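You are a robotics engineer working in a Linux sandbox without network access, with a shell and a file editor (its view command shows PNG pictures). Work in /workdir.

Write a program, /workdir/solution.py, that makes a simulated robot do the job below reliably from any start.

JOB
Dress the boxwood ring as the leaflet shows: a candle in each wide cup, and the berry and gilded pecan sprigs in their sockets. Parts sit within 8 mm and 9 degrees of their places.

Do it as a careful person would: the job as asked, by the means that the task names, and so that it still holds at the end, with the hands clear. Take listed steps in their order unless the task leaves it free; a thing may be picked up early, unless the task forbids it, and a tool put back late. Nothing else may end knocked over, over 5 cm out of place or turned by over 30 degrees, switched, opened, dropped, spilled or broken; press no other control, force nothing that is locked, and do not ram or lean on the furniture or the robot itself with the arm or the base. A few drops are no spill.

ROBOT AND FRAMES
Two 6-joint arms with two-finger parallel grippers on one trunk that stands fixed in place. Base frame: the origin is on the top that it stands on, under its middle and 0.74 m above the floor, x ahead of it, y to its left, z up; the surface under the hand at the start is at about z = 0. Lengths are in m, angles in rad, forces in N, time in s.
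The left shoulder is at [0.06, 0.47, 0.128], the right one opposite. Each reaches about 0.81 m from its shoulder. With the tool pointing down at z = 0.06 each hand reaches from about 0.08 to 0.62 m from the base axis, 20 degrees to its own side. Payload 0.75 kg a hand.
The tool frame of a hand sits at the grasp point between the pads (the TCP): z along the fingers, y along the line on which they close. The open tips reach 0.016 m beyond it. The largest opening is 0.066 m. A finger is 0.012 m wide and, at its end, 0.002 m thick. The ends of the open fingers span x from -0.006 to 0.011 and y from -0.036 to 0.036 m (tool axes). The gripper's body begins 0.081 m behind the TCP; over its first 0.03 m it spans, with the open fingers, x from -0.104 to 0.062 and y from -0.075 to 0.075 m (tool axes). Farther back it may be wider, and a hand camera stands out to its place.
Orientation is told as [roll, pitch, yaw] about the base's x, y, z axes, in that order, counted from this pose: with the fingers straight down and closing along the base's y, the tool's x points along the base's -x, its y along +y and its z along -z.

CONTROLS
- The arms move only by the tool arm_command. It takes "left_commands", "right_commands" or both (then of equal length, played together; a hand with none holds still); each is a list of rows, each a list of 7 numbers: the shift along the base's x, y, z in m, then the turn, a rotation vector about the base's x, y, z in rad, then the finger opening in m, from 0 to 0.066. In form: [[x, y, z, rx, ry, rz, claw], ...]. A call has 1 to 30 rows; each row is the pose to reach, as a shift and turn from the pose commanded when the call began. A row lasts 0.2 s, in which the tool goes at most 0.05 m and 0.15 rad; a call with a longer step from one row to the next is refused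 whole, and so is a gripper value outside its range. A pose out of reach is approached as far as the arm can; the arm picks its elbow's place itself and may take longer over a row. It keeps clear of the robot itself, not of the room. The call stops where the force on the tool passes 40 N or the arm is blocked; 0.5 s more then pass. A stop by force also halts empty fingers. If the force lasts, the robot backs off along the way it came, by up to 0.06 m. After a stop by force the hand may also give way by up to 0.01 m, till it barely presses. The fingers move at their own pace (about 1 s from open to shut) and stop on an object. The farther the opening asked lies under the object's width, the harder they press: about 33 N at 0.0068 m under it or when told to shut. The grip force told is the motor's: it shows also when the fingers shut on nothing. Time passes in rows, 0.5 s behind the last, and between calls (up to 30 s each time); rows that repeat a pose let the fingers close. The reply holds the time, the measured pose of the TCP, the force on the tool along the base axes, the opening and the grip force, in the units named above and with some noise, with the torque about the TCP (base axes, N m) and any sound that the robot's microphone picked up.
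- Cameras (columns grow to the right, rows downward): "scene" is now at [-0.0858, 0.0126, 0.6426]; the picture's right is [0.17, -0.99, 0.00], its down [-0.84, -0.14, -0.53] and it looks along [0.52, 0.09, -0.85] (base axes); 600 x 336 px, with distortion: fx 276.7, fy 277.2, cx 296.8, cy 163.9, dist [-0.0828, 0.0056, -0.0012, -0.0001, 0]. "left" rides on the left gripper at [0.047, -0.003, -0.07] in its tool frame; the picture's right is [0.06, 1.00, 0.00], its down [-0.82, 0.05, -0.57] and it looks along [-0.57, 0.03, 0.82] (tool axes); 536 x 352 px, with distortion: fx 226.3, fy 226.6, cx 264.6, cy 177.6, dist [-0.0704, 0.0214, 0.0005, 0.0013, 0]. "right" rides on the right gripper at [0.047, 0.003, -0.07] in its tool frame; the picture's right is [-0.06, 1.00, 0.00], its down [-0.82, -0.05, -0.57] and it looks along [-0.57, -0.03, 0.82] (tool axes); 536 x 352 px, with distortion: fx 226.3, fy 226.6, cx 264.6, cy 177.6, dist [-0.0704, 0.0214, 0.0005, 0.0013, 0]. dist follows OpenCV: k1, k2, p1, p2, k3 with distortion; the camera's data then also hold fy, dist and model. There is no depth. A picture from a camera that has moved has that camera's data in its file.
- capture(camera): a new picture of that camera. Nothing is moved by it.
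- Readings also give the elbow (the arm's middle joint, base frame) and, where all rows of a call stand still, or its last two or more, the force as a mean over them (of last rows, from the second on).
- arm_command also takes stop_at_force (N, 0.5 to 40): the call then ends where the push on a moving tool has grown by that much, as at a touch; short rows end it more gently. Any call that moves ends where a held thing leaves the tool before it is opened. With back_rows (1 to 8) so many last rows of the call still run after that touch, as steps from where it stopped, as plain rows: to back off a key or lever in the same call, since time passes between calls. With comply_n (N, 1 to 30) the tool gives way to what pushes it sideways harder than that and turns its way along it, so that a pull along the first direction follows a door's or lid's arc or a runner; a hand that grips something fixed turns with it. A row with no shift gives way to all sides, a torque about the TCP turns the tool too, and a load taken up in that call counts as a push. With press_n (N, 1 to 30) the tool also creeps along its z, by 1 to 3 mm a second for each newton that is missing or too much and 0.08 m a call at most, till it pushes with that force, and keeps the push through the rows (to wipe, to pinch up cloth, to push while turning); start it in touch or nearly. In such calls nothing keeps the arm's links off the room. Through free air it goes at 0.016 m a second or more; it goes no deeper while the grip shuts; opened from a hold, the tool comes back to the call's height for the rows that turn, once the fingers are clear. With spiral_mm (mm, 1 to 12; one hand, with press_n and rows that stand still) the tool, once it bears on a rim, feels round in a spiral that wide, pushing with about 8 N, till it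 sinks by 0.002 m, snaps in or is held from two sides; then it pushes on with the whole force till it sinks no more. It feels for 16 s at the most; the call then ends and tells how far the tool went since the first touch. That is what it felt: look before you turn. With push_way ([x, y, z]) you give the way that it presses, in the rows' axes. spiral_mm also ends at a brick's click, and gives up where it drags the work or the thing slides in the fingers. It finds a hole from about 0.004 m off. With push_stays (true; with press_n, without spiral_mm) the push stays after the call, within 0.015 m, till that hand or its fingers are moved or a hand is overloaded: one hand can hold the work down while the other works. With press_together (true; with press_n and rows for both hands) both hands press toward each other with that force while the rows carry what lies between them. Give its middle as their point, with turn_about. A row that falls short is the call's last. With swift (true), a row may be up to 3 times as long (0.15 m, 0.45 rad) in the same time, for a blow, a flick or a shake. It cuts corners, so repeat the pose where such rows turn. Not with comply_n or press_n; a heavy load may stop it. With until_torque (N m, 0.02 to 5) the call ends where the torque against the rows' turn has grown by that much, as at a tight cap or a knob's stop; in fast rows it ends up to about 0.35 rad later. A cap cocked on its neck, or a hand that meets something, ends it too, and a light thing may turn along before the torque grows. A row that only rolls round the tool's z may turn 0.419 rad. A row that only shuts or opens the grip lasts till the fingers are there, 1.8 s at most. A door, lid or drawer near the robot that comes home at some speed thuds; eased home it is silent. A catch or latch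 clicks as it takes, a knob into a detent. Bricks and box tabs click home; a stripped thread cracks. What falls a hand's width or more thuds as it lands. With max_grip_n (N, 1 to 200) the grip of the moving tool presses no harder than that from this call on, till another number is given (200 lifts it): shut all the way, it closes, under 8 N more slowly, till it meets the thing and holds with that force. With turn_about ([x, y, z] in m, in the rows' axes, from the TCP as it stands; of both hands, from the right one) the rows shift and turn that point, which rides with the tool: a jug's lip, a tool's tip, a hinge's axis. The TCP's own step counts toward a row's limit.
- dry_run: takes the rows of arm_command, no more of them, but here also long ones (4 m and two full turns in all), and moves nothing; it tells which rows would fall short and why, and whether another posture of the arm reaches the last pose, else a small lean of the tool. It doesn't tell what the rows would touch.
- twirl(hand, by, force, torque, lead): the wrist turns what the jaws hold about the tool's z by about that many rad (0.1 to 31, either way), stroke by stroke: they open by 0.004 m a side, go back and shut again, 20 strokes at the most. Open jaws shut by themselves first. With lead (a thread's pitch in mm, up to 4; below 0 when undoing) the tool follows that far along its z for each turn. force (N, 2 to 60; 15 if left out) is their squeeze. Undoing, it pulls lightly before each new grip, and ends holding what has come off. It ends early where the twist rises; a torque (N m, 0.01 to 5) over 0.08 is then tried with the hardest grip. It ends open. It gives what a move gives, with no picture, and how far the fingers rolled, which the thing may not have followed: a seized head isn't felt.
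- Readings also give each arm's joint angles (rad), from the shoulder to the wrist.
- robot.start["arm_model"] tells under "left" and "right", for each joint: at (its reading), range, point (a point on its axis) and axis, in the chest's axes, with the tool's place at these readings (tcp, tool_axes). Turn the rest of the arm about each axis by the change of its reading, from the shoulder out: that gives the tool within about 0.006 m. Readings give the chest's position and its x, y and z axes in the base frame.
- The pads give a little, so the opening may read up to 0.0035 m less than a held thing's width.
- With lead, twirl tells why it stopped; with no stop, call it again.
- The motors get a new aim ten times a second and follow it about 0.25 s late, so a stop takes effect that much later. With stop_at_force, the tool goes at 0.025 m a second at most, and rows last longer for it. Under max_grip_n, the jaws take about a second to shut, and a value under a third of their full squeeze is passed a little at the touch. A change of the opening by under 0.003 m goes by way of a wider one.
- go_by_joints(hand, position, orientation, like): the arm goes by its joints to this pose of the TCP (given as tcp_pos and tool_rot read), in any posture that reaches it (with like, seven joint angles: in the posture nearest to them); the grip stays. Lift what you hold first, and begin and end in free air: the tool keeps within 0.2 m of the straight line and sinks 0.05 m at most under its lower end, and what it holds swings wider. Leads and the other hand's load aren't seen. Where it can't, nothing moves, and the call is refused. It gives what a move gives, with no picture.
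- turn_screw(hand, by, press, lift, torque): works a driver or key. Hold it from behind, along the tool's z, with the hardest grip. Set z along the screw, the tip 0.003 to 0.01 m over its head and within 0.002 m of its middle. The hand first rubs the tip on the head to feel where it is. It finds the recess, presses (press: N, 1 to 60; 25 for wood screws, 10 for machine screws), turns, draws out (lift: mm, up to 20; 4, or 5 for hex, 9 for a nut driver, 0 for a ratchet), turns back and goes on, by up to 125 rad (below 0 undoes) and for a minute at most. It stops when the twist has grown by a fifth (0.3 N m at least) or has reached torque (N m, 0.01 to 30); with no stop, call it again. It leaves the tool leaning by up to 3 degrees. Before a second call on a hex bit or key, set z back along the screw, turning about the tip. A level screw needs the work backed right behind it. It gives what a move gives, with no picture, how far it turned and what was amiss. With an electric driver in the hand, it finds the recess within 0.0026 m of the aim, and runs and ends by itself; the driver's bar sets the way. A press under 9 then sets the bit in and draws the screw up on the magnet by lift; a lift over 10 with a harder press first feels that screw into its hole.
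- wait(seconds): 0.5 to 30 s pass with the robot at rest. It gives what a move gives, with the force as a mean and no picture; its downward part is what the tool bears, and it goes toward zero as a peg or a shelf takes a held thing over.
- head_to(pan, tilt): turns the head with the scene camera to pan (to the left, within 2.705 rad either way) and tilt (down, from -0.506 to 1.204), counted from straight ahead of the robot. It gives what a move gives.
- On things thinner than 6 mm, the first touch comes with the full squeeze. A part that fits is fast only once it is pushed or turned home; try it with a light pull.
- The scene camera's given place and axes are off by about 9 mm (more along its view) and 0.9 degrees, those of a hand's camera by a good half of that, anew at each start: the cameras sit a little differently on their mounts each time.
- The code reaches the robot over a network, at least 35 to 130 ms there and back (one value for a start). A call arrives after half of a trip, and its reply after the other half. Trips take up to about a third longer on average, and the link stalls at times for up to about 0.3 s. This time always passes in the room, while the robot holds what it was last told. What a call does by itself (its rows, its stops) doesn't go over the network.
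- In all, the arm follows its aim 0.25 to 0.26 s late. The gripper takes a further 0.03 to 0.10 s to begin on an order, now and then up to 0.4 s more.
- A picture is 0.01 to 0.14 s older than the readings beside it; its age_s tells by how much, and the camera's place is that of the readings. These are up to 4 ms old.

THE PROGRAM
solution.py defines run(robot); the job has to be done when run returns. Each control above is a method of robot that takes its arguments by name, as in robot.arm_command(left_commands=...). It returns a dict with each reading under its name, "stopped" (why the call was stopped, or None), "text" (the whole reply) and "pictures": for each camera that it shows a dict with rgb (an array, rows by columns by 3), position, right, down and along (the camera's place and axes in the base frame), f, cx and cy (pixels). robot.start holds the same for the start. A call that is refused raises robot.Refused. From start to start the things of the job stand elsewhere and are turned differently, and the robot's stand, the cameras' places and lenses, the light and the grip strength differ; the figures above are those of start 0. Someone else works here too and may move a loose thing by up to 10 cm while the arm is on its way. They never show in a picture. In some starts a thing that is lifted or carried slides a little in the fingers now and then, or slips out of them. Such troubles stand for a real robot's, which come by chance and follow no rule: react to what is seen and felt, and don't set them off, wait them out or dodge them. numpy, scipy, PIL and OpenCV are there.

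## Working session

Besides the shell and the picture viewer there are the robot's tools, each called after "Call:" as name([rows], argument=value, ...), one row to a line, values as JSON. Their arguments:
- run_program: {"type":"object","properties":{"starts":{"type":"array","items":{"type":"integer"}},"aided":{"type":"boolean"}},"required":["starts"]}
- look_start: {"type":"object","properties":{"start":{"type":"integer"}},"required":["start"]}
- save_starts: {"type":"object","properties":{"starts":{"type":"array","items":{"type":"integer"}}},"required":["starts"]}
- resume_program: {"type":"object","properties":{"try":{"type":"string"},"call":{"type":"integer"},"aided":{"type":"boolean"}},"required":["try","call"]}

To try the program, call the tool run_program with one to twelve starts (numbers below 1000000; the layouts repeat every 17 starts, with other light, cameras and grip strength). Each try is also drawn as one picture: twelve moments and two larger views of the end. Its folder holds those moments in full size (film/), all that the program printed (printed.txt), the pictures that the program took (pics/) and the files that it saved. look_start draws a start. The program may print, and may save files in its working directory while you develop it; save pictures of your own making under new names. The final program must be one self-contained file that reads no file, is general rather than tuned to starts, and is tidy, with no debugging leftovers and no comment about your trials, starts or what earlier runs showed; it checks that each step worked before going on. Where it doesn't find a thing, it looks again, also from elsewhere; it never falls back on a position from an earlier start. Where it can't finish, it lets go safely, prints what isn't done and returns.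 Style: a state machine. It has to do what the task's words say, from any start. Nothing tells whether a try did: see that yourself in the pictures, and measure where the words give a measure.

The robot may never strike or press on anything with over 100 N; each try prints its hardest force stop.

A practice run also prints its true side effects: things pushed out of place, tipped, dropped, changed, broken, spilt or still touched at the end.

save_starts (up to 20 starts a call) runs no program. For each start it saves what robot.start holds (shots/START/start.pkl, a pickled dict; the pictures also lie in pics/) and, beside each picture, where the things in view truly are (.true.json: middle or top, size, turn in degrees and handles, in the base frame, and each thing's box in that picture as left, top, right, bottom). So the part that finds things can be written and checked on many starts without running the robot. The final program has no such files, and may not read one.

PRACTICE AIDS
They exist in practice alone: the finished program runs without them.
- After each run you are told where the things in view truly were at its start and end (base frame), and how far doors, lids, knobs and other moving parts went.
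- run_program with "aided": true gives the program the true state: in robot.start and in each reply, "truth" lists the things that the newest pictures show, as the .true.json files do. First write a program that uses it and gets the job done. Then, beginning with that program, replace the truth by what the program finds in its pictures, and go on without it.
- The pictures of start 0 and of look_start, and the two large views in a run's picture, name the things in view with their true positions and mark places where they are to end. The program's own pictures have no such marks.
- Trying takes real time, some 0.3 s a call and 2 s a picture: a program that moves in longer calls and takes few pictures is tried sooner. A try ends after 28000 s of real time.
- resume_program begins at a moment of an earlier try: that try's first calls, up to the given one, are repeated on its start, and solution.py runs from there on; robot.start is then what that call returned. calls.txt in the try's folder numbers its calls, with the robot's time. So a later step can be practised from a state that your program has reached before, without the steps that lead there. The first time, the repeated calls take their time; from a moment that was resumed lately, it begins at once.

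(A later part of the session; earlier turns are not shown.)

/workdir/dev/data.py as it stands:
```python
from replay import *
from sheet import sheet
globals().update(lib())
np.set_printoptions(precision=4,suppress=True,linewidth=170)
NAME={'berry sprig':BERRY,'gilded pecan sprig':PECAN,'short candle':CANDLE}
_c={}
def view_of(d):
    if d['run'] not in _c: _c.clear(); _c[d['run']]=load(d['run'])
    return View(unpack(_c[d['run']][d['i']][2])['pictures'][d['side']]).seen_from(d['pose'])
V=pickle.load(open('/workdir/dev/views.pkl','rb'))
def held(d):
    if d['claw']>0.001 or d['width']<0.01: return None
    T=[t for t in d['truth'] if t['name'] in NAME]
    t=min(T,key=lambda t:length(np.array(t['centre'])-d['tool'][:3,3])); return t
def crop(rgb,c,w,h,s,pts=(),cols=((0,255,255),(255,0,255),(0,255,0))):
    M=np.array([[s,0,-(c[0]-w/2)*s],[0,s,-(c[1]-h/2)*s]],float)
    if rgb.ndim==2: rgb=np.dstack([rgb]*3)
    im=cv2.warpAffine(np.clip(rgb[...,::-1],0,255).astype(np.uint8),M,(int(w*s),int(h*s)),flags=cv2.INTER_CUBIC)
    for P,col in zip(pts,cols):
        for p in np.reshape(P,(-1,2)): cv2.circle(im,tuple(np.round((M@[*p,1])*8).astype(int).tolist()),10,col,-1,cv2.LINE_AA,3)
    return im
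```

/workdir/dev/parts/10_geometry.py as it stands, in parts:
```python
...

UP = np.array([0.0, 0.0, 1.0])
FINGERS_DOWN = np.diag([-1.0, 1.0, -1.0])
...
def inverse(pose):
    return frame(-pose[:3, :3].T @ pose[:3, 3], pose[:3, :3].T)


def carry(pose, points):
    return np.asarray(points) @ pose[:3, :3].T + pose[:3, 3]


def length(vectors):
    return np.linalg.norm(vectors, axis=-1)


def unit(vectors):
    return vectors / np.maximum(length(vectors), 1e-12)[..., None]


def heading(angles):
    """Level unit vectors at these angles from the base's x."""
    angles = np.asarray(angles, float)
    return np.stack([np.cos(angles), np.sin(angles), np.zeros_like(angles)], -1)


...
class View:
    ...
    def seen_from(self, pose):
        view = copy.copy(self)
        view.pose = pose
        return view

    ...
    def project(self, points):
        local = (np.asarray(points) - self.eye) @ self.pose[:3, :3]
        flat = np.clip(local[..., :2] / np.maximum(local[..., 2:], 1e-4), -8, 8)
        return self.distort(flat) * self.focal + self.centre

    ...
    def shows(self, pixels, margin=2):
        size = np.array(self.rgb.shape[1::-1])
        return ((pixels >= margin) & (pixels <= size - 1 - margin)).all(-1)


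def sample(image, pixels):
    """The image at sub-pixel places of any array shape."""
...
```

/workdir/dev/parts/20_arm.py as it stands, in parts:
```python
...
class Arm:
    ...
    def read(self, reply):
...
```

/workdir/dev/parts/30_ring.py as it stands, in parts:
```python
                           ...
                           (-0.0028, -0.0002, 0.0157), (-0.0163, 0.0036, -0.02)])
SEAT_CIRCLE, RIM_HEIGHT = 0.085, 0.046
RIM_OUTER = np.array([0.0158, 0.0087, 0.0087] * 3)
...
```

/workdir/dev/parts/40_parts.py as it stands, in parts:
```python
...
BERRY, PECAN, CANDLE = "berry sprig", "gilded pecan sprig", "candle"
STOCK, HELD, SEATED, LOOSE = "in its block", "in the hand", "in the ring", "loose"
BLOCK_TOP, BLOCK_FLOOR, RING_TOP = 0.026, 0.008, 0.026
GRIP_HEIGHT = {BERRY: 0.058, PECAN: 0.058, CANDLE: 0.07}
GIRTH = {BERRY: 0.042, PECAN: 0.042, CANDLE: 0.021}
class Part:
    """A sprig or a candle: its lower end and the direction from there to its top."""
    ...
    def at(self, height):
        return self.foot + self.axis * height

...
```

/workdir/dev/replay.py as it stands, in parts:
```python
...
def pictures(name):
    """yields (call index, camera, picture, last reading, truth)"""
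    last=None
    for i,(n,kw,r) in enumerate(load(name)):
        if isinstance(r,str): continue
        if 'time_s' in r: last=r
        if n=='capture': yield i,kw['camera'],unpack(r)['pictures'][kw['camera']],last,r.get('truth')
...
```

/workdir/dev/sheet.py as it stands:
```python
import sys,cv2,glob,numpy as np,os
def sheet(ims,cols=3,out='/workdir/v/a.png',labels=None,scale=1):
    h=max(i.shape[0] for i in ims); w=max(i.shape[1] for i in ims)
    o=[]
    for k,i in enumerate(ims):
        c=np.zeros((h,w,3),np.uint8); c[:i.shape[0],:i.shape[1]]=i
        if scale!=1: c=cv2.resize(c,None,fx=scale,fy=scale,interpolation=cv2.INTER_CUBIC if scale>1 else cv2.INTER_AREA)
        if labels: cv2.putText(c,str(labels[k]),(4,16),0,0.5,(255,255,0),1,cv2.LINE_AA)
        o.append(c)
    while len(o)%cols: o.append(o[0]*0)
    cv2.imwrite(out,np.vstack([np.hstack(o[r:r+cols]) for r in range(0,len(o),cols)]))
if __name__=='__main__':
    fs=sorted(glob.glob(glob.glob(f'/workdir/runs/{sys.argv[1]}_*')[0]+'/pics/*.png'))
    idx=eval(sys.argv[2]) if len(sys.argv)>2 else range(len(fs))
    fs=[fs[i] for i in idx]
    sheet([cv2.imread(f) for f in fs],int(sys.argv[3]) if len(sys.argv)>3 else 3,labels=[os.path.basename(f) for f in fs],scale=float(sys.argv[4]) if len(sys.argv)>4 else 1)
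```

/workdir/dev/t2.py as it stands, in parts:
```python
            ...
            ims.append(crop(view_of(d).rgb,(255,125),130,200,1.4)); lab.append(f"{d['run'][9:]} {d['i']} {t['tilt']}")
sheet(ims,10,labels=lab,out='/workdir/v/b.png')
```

```bash
cd /workdir/dev; cat > t4.py <<'E'
from data import *
def ramp(x,a,b): return np.clip((x-a)/(b-a),0,1)
def masks(rgb):
    r,g,b=np.moveaxis(cv2.GaussianBlur(rgb,(0,0),0.6)+6,2,0)
    return ramp(g/r,0.55,0.4)*ramp(r,25,50), ramp(b/g,0.58,0.42)*ramp(r/g,1.0,1.15)*ramp(g/r,0.4,0.5), np.log(b/r)
ims=[]
for run in ('011_start0','011_start2','011_start10','011_start5'):
    P=list(pictures(run)); sc=[p for p in P if p[1]=='scene']; 
    k=[j for j,p in enumerate(P) if p[1]=='scene'][4]
    for p in (sc[1],P[k+1]):
        rgb=p[2]['rgb'].astype(np.float32); a,b,c=masks(rgb)
        sl=(slice(70,250),slice(110,490)) if p[1]=='scene' else (slice(0,180),slice(70,450))
        ims+=[rgb[sl][...,::-1].astype(np.uint8),(np.dstack([0*a,b,np.maximum(a,b)])[sl]*255).astype(np.uint8),np.dstack([ramp(c,-1,0)[sl]*255]*3).astype(np.uint8)]
sheet(ims,3,scale=1.25)
E
python3 t4.py
```

```text
(no output)
```

View /workdir/v/a.png

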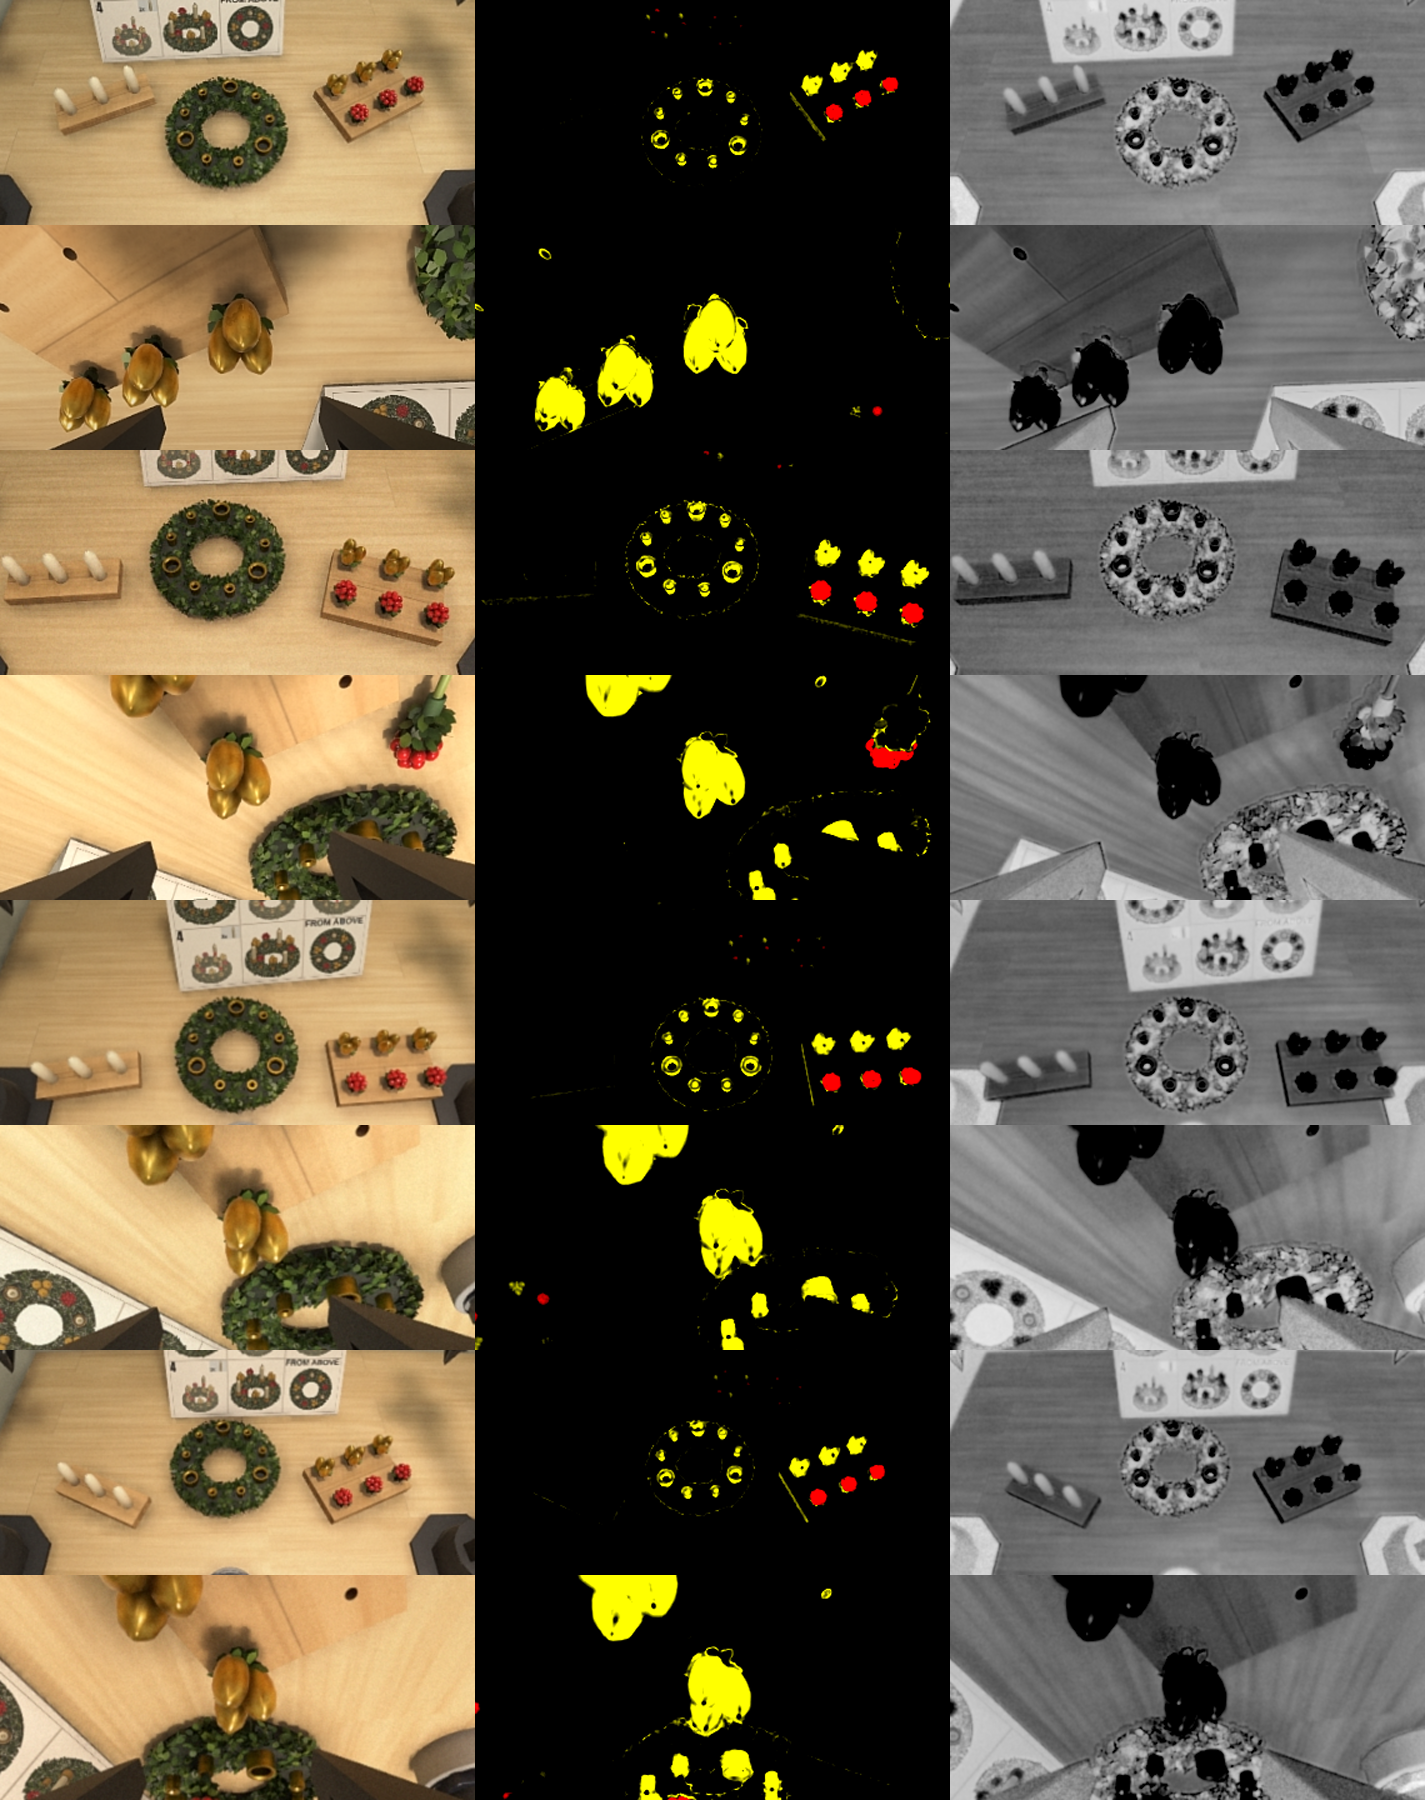

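```bash
cd /workdir/dev; cat > parts/45_seeing.py <<'E'
# ---------------------------------------------------------------- seeing the parts

PROFILE = {BERRY: [(0.055, 0.015), (0.06, 0.0205), (0.066, 0.019), (0.075, 0.01)],
           PECAN: [(0.037, 0.01), (0.05, 0.0175), (0.062, 0.0185), (0.075, 0.012)],
           CANDLE: [(0.0, 0.0085), (0.003, 0.0105), (0.078, 0.0105), (0.087, 0.0035)]}
STEM = [(0.0, 0.0012), (0.004, 0.0033), (0.022, 0.0033)]
WICK = [(0.087, 0.0008), (0.094, 0.0008)]


def ramp(values, low, high):
    return np.clip((values - low) / (high - low), 0, 1)


def head_colour(rgb, kind):
    """How much each pixel has the red of the berries or the gold of the pecans."""
    red, green, blue = np.moveaxis(cv2.GaussianBlur(rgb, (0, 0), 0.6) + 6, 2, 0)
    if kind == BERRY:
        return ramp(green / red, 0.55, 0.4) * ramp(red, 25, 50)
    return ramp(blue / green, 0.55, 0.4) * ramp(red / green, 1.0, 1.15) * ramp(green / red, 0.4, 0.5)


def edge_field(rgb):
    """Each pixel's edge direction as a doubled-angle vector, of length near 1 on a clear edge."""
    shade = np.log(rgb + 25)
    across, down = (ndimage.gaussian_filter(shade, (0.8, 0.8, 0), order=order) for order in ((0, 1, 0), (1, 0, 0)))
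    energy = (across ** 2 + down ** 2).sum(2)
    field = np.dstack([(across ** 2 - down ** 2).sum(2), 2 * (across * down).sum(2)])
    return field / (0.7 * energy + 0.7 * cv2.GaussianBlur(energy, (0, 0), 2.0) + 0.0005)[..., None]


def silhouette(view, part, profile, count):
    """Points round the outline of a turned shape: heights, offsets from the axis and picture normals."""
    side = unit(np.cross(part.axis, view.eye - part.foot))
    spokes = heading(np.linspace(0, 2 * np.pi, 24, endpoint=False))[:, :2] @ [side, np.cross(part.axis, side)]
    mesh = np.array([(height, *spoke * radius) for height, radius in profile for spoke in spokes])
    pixels = view.project(part.at(mesh[:, :1]) + mesh[:, 1:])
    hull = cv2.convexHull(pixels.astype(np.float32), returnPoints=False).ravel()
    hull = np.append(hull, hull[0])
    steps = np.diff(pixels[hull], axis=0)
    run = np.append(0, np.cumsum(length(steps) + 1e-9))
    spots = (np.arange(count) + 0.5) / count * run[-1]
    points = np.column_stack([np.interp(spots, run, column) for column in mesh[hull].T])
    along = unit(steps)[np.searchsorted(run, spots) - 1]
    return points[:, :1], points[:, 1:], np.column_stack([along[:, 1], -along[:, 0]])


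class Matcher:
    """Fits parts of one kind to a picture, by their outline and by the colour of a sprig's head."""

    def __init__(self, view, kind):
        self.view, self.kind, self.edges = view, kind, edge_field(view.rgb)
        self.colour = None if kind == CANDLE else head_colour(view.rgb, kind)

    def outline(self, part, feet, axes, profile, count):
        heights, offsets, normals = silhouette(self.view, part, profile, count)
        pixels = self.view.project(feet[:, None] + axes[:, None] * heights + offsets)
        doubled = np.column_stack([normals[:, 0] ** 2 - normals[:, 1] ** 2, 2 * normals.prod(1)])
        return ((sample(self.edges, pixels) * doubled).sum(2) * self.view.shows(pixels)).mean(1)

    def head(self, part, feet, axes):
        heights, offsets, _ = silhouette(self.view, part, PROFILE[self.kind], 28)
        pixels = self.view.project(feet[:, None] + axes[:, None] * heights + offsets)
        middle = pixels.mean(1, keepdims=True)
        return sum(weight * sample(self.colour, middle + (pixels - middle) * scale).mean(1) for scale, weight in
                   ((0.35, 0.2), (0.7, 0.4), (0.9, 0.4), (1.1, -0.4), (1.3, -0.4))) * self.view.shows(middle[:, 0])

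    def scores(self, part, feet, axes):
        """How well poses near the part's match in its lower and in its upper portion."""
        sunk = {STOCK: BLOCK_TOP - BLOCK_FLOOR, SEATED: SEAT_DEPTH}.get(part.place)
        if self.kind != CANDLE:
            head = self.head(part, feet, axes)
            return np.array([head if sunk else self.outline(part, feet, axes, STEM, 40), head])
        profile = [(sunk, PROFILE[CANDLE][1][1])] + PROFILE[CANDLE][2:] if sunk else PROFILE[CANDLE]
        body = self.outline(part, feet, axes, profile, 90)
        return np.array([body, body + 0.15 * self.outline(part, feet, axes, WICK, 12)])

    def fit(self, part, moves):
        """The part at its best match, and both scores. Each move is a likely shift of its foot and axis."""
        dice, best, found = np.random.default_rng(0), np.zeros(len(moves)), part
        for finest in (0, -0.7, -1.2, -1.5, -1.8, -2.0):
            size = (300 * len(moves), len(moves))
            trials = np.vstack([best, best + dice.normal(size=size) * 10 ** dice.uniform(finest, 0.2, size)])
            feet, axes = np.hsplit(trials @ np.array(moves) + [*part.foot, *part.axis], 2)
            scores = self.scores(found, feet, unit(axes))
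            pick = (scores.mean(0) - 0.004 * length(trials) ** 2).argmax()
            best, found = trials[pick], Part(part.kind, feet[pick], part.place, unit(axes[pick]))
        return found, scores[:, pick]


def shifts(directions, spread):
    return [(*way * spread, 0, 0, 0) for way in directions]


def swings(directions, spread, height):
    """Tilts of a part about the point at this height on it."""
    return [(*-way * spread * height, *way * spread) for way in directions]


E
sed -i 's/^SEAT_CIRCLE, RIM_HEIGHT = 0.085, 0.046/SEAT_CIRCLE, RIM_HEIGHT, SEAT_DEPTH = 0.085, 0.046, 0.02/' parts/30_ring.py
sed -i 's/^UP = np.array(\[0.0, 0.0, 1.0\])/UP, LEVEL = np.array([0.0, 0.0, 1.0]), np.eye(3)[:2]/' parts/10_geometry.py
cat > t5.py <<'E'
from data import *
import sys,time
rng=np.random.default_rng(1)
ims={k:[] for k in NAME.values()}; E={k:[] for k in NAME.values()}
t0=time.time()
for k,d in enumerate(V):
    if d['claw']>0.001 and k+2<len(V) and (held(V[k+1]) or held(V[k+2])) and d['run'][:3]=='011':
        e=V[k+1] if held(V[k+1]) else V[k+2]
        t=min([t for t in d['truth'] if t['name'] in NAME],key=lambda t:length(np.array(t['centre'])-e['tool'][:3,3]))
        kind=NAME[t['name']]; true=np.array([*t['centre'][:2],0.008]); v=view_of(d)
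        p,s=Matcher(v,kind).fit(Part(kind,true+[*rng.normal(0,0.005,2),0],STOCK),shifts(LEVEL,0.006))
        fw=unit((true-v.eye)*[1,1,0]); err=p.foot-true; e2=np.array([err@fw,err@np.cross(UP,fw)])*1e3
        E[kind].append([*e2,*s,bool(held(V[k+1]))])
        prof=PROFILE[kind] if kind!=CANDLE else [(0.018,0.0105)]+PROFILE[kind][2:]
        h,o,n=silhouette(v,p,prof,50)
        im=crop(v.rgb,v.project(p.at(0.05)),90,140,1.9,[v.project(p.at(h)+o)]); cv2.putText(im,f'{e2.round(1)} {s[1]:.2f}',(2,14),0,0.45,(255,255,0)); ims[kind].append(im)
print(time.time()-t0)
for k in E:
    e=np.array(E[k])
    for c in(0,1): x=e[e[:,4]==c]; print(k,c,len(x),x.mean(0),x.std(0),x[:,3].min())
sheet(ims[CANDLE],10); sheet(ims[BERRY][:20]+ims[PECAN][:20],10,out='/workdir/v/b.png')
E
python3 t5.py
```

```text
6.449426889419556
berry sprig 0 17 [-1.6439 -0.5356  0.6362  0.6362  0.    ] [4.1593 2.7127 0.0313 0.0313 0.    ] 0.582824170589447
berry sprig 1 17 [-2.1258 -0.7144  0.6221  0.6221  1.    ] [3.4958 2.3078 0.0374 0.0374 0.    ] 0.5336255431175232
gilded pecan sprig 0 18 [-4.2573 -0.2343  0.7719  0.7719  0.    ] [3.0413 2.5696 0.0228 0.0228 0.    ] 0.7264297008514404
gilded pecan sprig 1 18 [-4.4277 -0.235   0.7742  0.7742  1.    ] [3.1908 2.1285 0.0228 0.0228 0.    ] 0.7298091053962708
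candle 0 15 [ 5.1923 -0.9124  0.6057  0.6429  0.    ] [11.8058  7.8694  0.1157  0.1372  0.    ] 0.3052086706301934
candle 1 15 [5.632  1.2781 0.5911 0.6235 1.    ] [5.456  2.5087 0.1236 0.1382 0.    ] 0.13277585483556556
```

View /workdir/v/a.png

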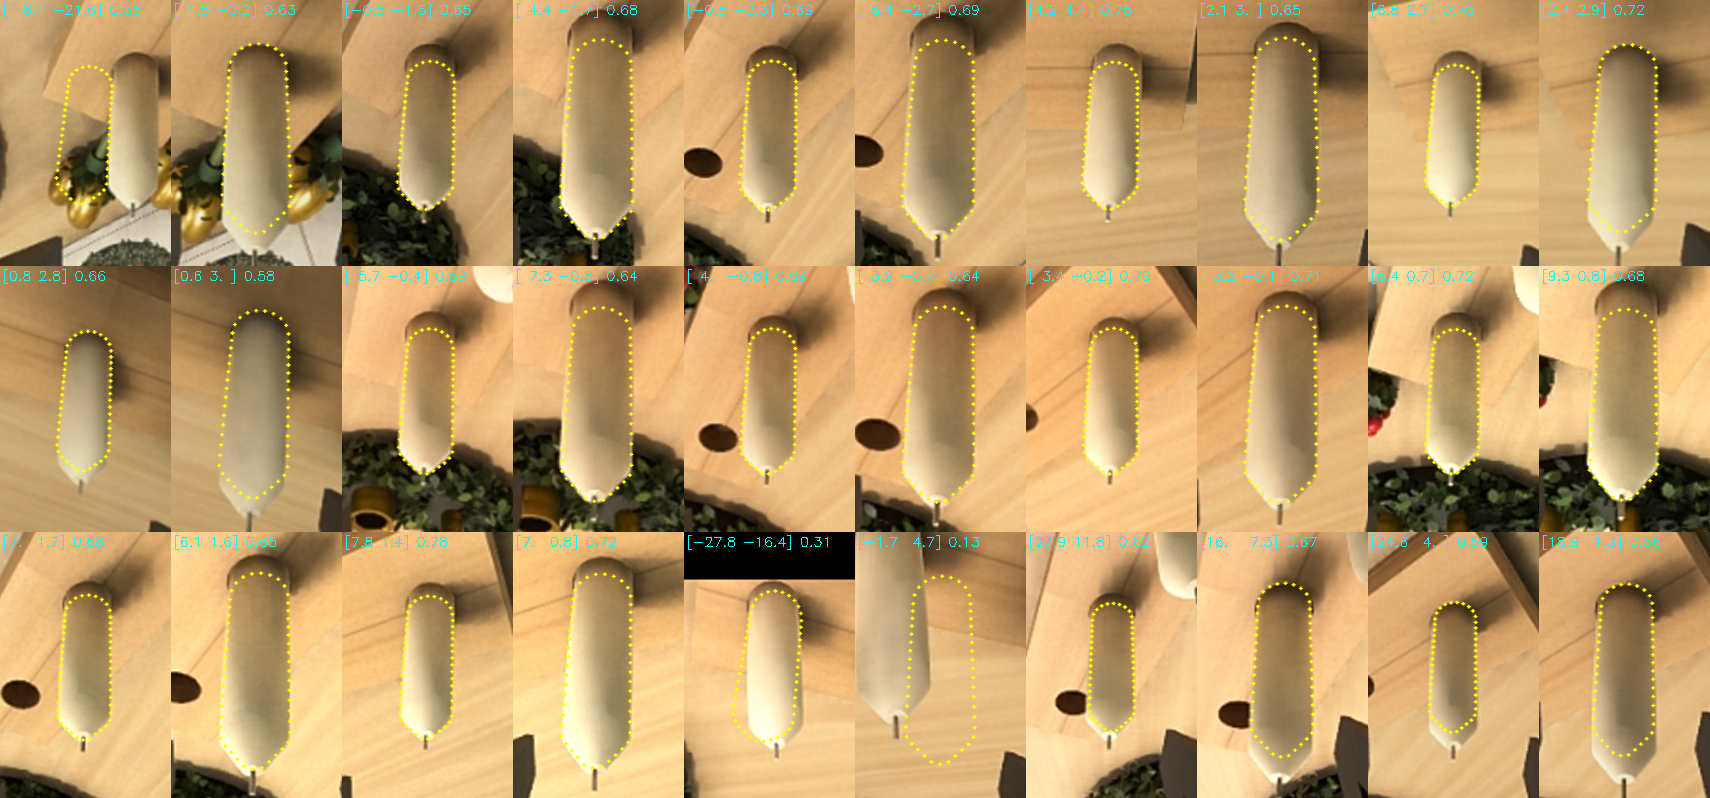

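```bash
cd /workdir/dev; python3 - <<'E'
import re
s=open('parts/45_seeing.py').read()
s=s.replace("(0.078, 0.0105), (0.087, 0.0035)]","(0.085, 0.0105), (0.094, 0.0035)]").replace("[(0.087, 0.0008), (0.094, 0.0008)]","[(0.094, 0.0008), (0.101, 0.0008)]").replace("[(sunk, PROFILE[CANDLE][1][1])]","[(sunk - 0.002, GIRTH[CANDLE] / 2)]")
open('parts/45_seeing.py','w').write(s)
E
cat > t6.py <<'E'
from data import *
import sys,time
ims={k:[] for k in NAME.values()}
for k,d in enumerate(V):
    t=held(d)
    if t and held(V[k-1]) and not held(V[k-2]) and d['run'][:3]=='011':
      kind=NAME[t['name']]; s0=f"{d['run'][9:]:2s} {d['i']:3d} {kind[0]}"
      for j in range(3):
        e=V[k+j]
        if not held(e): break
        v=view_of(e).seen_from(d['tool']@inverse(e['tool'])@e['pose']); h=GRIP_HEIGHT[kind]
        foot=carry(d['tool'],[0.002,0,0.005])-UP*h
        p,s=Matcher(v,kind).fit(Part(kind,foot,HELD),shifts(LEVEL,0.003)+shifts([UP],0.002)+swings(LEVEL,0.06,h))
        fw=unit((foot-v.eye)*[1,1,0]); F=np.array([fw,np.cross(UP,fw),UP])
        if j==0: s0+=f" z{(t['centre'][2]-(0.047 if kind==CANDLE else 0.038)-foot[2])*1e3:4.1f} t{t['tilt']}"
        s0+=' |'+' '.join(f'{x:5.1f}' for x in [*F@(p.foot-foot)*1e3,*np.degrees(F@p.axis)[:2]])+f' {s[0]:.2f} {s[1]:.2f}'
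        pts=[]
        for prof in ([PROFILE[kind],STEM] if kind!=CANDLE else [PROFILE[kind],WICK]):
            hh,o,n=silhouette(v,p,prof,50 if prof is PROFILE[kind] else 14); pts.append(v.project(p.at(hh)+o))
        if j<2: ims[kind].append(crop(v.rgb,v.project(p.at(0.057 if kind==CANDLE else 0.05)),70 if kind==CANDLE else 130,250 if kind==CANDLE else 180,3 if kind==CANDLE else 2,pts))
      print(s0)
sheet(ims[CANDLE][1:16:2],8); sheet(ims[BERRY][8:16]+ims[PECAN][:8],8,out='/workdir/v/b.png',scale=0.9)
E
python3 t6.py
```

```text
0   29 b z-0.0 t1 | -1.3  -1.1  -5.0  -0.7   2.0 0.40 0.75 | -0.4  -0.7  -6.8  -0.7   0.2 0.48 0.76 | -8.5  -1.3  -5.0   4.3   0.8 0.34 0.74
0   61 b z 1.3 t1 | -2.5   0.8  -4.7  -1.1  -1.8 0.40 0.75 | -3.5   0.8  -4.4  -0.6  -1.7 0.62 0.77 | -3.7   0.8  -4.2  -0.9  -1.8 0.53 0.75
0   86 b z 0.1 t3 | -3.6  -3.6  -8.0   0.6   2.7 0.39 0.79 | -6.1  -3.4  -4.7   3.2   2.7 0.40 0.69 | -4.6  -3.5  -6.7   1.9   3.0 0.48 0.73
0  116 g z 0.5 t3 | -3.6  -3.4  -5.1   1.6   1.9 0.58 0.79 | -4.7  -3.6  -4.1   0.5   2.2 0.54 0.80 | -5.8  -3.8  -2.7   0.4   3.3 0.43 0.84
0  147 g z 0.8 t1 | -3.1  -1.6  -3.1  -1.0   0.2 0.46 0.77 | -3.7  -1.5  -2.5   0.0   0.3 0.61 0.72 | -4.5  -1.5  -1.5  -0.6   0.2 0.50 0.77
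0  176 g z-0.5 t2 | -7.6  -3.0  -4.3   2.0   1.6 0.46 0.74 | -8.1  -3.1  -4.0   3.9   2.0 0.49 0.68 | -8.1  -3.2  -4.1   3.8   2.1 0.45 0.70
0  211 c z-0.7 t0 |  1.6   0.3  -0.4  -1.5  -0.4 0.59 0.65 |  2.2   0.8  -1.2  -0.5  -0.8 0.69 0.73 |  2.0   0.6  -1.2   0.5  -0.7 0.73 0.77
1   28 b z 0.5 t2 |  2.6   1.1  -6.1   1.4  -1.0 0.49 0.81 |  1.9   1.5  -5.9  -0.7  -2.3 0.39 0.74 |  1.6   1.2  -4.9  -0.7   0.1 0.35 0.72
1   51 b z 1.9 t2 |  1.9   2.0  -3.6  -1.6  -0.6 0.52 0.75 |  1.2   2.4  -3.9  -3.0  -3.1 0.63 0.64 |  2.0   2.1  -4.2  -0.5  -0.8 0.48 0.72
1   75 b z 0.1 t1 |  2.0  -1.7  -6.3  -1.7  -0.1 0.51 0.74 |  0.0  -2.1  -4.1  -0.4   2.0 0.52 0.67 | -1.3  -1.7  -6.2   0.3  -0.1 0.43 0.70
1  106 g z 0.7 t2 |  0.5   1.3  -3.1  -1.6  -1.3 0.40 0.78 |  4.7  -5.6  -0.8  -5.8   4.6 0.33 0.81 |  3.9  -5.6  -0.6  -5.5   4.6 0.33 0.80
1  130 g z 1.3 t3 |  0.1   3.3  -4.1  -0.6  -3.3 0.49 0.76 | -2.0   3.4  -1.9  -1.9  -3.9 0.65 0.74 | -2.0   3.2  -1.6  -1.0  -3.9 0.43 0.74
1  159 g z 0.4 t2 |  1.0   1.6  -3.1  -3.2  -2.0 0.48 0.78 |  0.7   1.6  -2.7  -3.0  -1.9 0.56 0.75 |  1.3   1.6  -3.1  -3.4  -2.0 0.43 0.75
1  193 c z 1.1 t2 | -1.7  -2.3  -2.4   0.9   2.1 0.66 0.74 |  2.8  -1.3  -2.6  -1.1   1.3 0.55 0.60 | -2.0  -1.8  -2.7   2.2   1.8 0.61 0.66
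1  223 c z 0.3 t2 |  6.4  -2.0  -3.0  -3.4   1.9 0.60 0.64 | -1.5  -2.3  -3.0   2.0   2.1 0.60 0.64 | -1.4  -2.3  -3.2   1.7   2.1 0.67 0.72
1  248 c z 0.7 t1 | -0.7   1.5  -2.7   0.8  -1.5 0.73 0.80 | -0.8   1.6  -3.0   1.7  -1.6 0.64 0.71 | -1.3   1.6  -2.7   2.1  -1.6 0.66 0.74
10  29 b z 0.1 t1 |  1.0  -1.8  -5.2  -1.2   3.3 0.53 0.72 |  1.7  -1.7  -6.7  -1.8   2.9 0.47 0.70 |  2.0  -1.7  -7.2  -0.6   2.6 0.42 0.73
10  55 b z 0.2 t4 | -3.7  -3.3  -3.9   3.7   2.2 0.39 0.66 |  2.3  -4.2  -2.0  -3.4   2.9 0.56 0.64 |  4.2  -4.3  -3.4  -1.9   2.8 0.51 0.67
10  96 g z-0.0 t1 | -1.9   0.7  -2.7  -0.2  -0.2 0.44 0.78 | -2.5   0.5  -2.7   0.8   0.5 0.36 0.77 | -5.0  -0.1   0.8   0.1   2.1 0.30 0.81
10 133 g z 1.1 t1 |  0.8   1.3  -0.8   3.2  -1.2 0.58 0.74 | -2.0   0.9   2.1   1.2   0.4 0.64 0.75 | -0.8   1.4   0.5   1.5  -2.1 0.63 0.75
10 171 g z 1.1 t5 |  3.2  -5.3  -3.6  -0.7   3.7 0.53 0.75 | -0.4  -5.4   0.6  -0.5   5.6 0.54 0.77 |  0.9  -5.5  -1.1  -1.4   5.3 0.54 0.70
10 215 c z-0.3 t2 |  0.2   1.4  -0.5   0.1  -1.3 0.64 0.71 |  0.8   1.2  -1.4   0.5  -0.9 0.65 0.71 |  0.4   0.9  -1.1   0.0  -0.7 0.64 0.70
10 246 c z-0.2 t2 |  2.7   2.6  -1.3  -1.1  -2.2 0.68 0.75 |  2.6   2.2  -0.9  -2.3  -1.9 0.68 0.73 |  1.8   2.1  -0.2  -3.1  -1.9 0.67 0.72
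2   29 b z 0.8 t7 |  0.1  -7.3  -4.4  -1.7   5.5 0.44 0.69 |  0.4  -7.2  -5.1   0.2   5.5 0.39 0.69 |  0.4  -7.5  -5.0  -0.5   5.8 0.38 0.69
2   53 b z 1.1 t7 | -0.6  -7.4  -7.2  -0.8   7.3 0.52 0.71 | -1.8  -6.9  -5.6  -2.0   4.7 0.58 0.62 | -0.0  -7.8  -8.3  -1.5   8.5 0.58 0.66
2   84 b z 1.0 t3 | 13.0  -3.1  -4.7  -5.1   1.8 0.41 0.57 |  5.2  -0.6   2.1  -3.3   0.3 0.41 0.49 | 12.3  -1.5  -1.0  -6.3   1.1 0.53 0.46
2  112 g z-0.3 t2 | -3.7  -2.7  -1.8   1.9   2.3 0.43 0.74
2  124 g z 1.2 t4 | -0.2  -3.8  -2.4   2.2   4.4 0.42 0.76 | -1.2  -4.0  -0.8  -2.6   5.8 0.53 0.77 | -0.2  -3.8  -2.3   1.8   4.2 0.49 0.76
2  147 g z 1.2 t2 |  1.8  -1.9  -2.6  -1.3   2.6 0.39 0.76 |  1.8  -2.0  -2.6  -2.2   2.7 0.43 0.72 |  1.0  -2.1  -1.6  -2.9   3.8 0.29 0.79
2  182 c z-0.3 t1 | -2.7  -1.2  -1.9   0.6   1.2 0.59 0.63 | -2.5  -0.7  -1.9   0.3   0.8 0.60 0.66 | -2.9  -0.7  -2.4   2.4   0.9 0.67 0.72
2  210 c z-0.3 t0 | -2.0  -0.4  -2.7   0.5   0.5 0.60 0.66 | -2.0  -0.4  -2.9   0.4   0.5 0.69 0.74 | -3.2   1.8  -3.0  -0.8  -1.5 0.71 0.76
2  235 c z 0.5 t1 | -0.8   1.4  -3.2   0.9  -1.2 0.65 0.72 | -0.9   1.6  -2.6   0.5  -1.3 0.59 0.66 | -1.2   1.6  -2.3  -0.3  -1.3 0.64 0.70
3   28 b z 1.6 t1 |  5.7   0.4  -6.4  -0.5  -0.8 0.50 0.79 |  5.5   0.9  -3.3  -2.9  -2.2 0.31 0.67 |  4.5   0.2  -4.4  -4.9  -1.2 0.29 0.66
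3   54 b z 1.4 t2 |  5.6  -1.3  -3.7  -1.8  -0.6 0.42 0.64 |  5.1  -1.7  -3.6  -2.6   2.9 0.66 0.65 |  5.7  -1.4  -3.5  -3.4   1.3 0.65 0.64
3   78 b z 1.4 t0 |  5.9   0.2  -4.0  -0.9   0.1 0.55 0.68 |  4.9   0.3  -3.1  -1.9  -0.8 0.51 0.64 |  6.7   0.1  -6.1  -0.9  -1.6 0.34 0.73
3  103 g z 1.3 t1 |  1.6   1.3  -1.9  -1.3  -0.5 0.42 0.78 | -1.4   1.1   1.1  -1.8   1.4 0.40 0.81 | -1.0   1.1   1.3  -1.4   1.2 0.41 0.81
3  138 g z-0.4 t1 | -2.8  -1.4  -0.2   1.6  -0.2 0.37 0.80 | -2.7  -0.8  -3.0  -0.3  -0.7 0.48 0.82 | -1.5  -0.7  -3.4  -0.3  -0.8 0.42 0.72
3  167 g z 3.2 t2 |  2.2   2.4  -1.9  -3.8  -2.6 0.55 0.75 |  0.8   2.1  -0.4  -4.0  -1.6 0.39 0.75 | -4.9   1.5   2.9   1.1  -3.1 0.18 0.78
3  210 c z 1.7 t1 | -1.1   1.8  -1.0   0.7  -1.6 0.56 0.61 | -2.2   0.0  -2.2   1.3   0.3 0.66 0.73 | -2.3  -0.1  -2.3   0.9   0.3 0.71 0.77
3  243 c z 0.4 t1 | -0.6   0.6  -2.6   2.1  -0.6 0.61 0.69 | -0.7   0.4  -2.5  -0.2  -0.4 0.73 0.77 | -1.1   0.4  -2.1   1.0  -0.5 0.69 0.74
3  268 c z 1.1 t2 |  0.5  -2.2  -1.6   0.8   1.8 0.68 0.74
5   28 b z 1.0 t3 |  3.0   2.5  -5.0   0.5  -2.9 0.60 0.80 |  1.7   2.6  -5.0   0.6  -3.1 0.47 0.76 |  2.0   2.6  -4.4  -0.0  -3.2 0.37 0.73
5   54 b z 0.3 t3 |  2.1   2.4  -5.7  -1.3  -1.2 0.63 0.72 |  0.4   2.3  -4.0  -2.9  -0.6 0.60 0.63 |  1.8   2.4  -6.0  -0.7  -1.2 0.64 0.72
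5   82 b z 1.1 t0 |  2.8  -0.6  -7.2   0.3   0.9 0.65 0.80 |  0.1  -0.5  -4.6   0.1  -0.2 0.49 0.71 |  0.7  -0.2  -3.7  -2.6  -1.0 0.42 0.66
5  111 g z-0.1 t2 |  1.2   2.0  -0.9  -0.8  -1.0 0.55 0.75 | -1.6   2.0   2.0  -1.4  -1.3 0.53 0.78 | -0.1   1.7   0.6  -0.8  -0.1 0.49 0.76
5  137 g z 0.8 t0 | -2.6  -0.8   1.0   1.5  -0.2 0.37 0.79 | -1.8  -0.5  -0.7   2.5   0.2 0.67 0.73 | -1.3  -0.1  -0.1   1.3  -2.2 0.48 0.76
5  161 g z 0.8 t0 |  1.6  -0.4  -2.7  -2.1   0.5 0.52 0.75 | -2.3  -0.1  -1.8  -1.2  -1.0 0.48 0.75 | -0.2  -0.4  -0.9  -2.4  -1.2 0.34 0.73
5  199 c z 1.5 t6 |  7.0  -6.4  -4.0  -6.2   7.9 0.33 0.41 | -1.0  -7.5  -1.3   0.3   9.1 0.40 0.44
5  217 c z-1.3 t2 | 10.1   3.0   3.5  -4.0  -3.0 0.59 0.62 |  8.2   2.6   4.0  -2.2  -2.7 0.66 0.71 |  8.5   2.3   4.4  -2.7  -2.5 0.57 0.66
5  243 c z-1.1 t3 | 10.0  -1.1   5.3  -2.3   1.0 0.63 0.68
```

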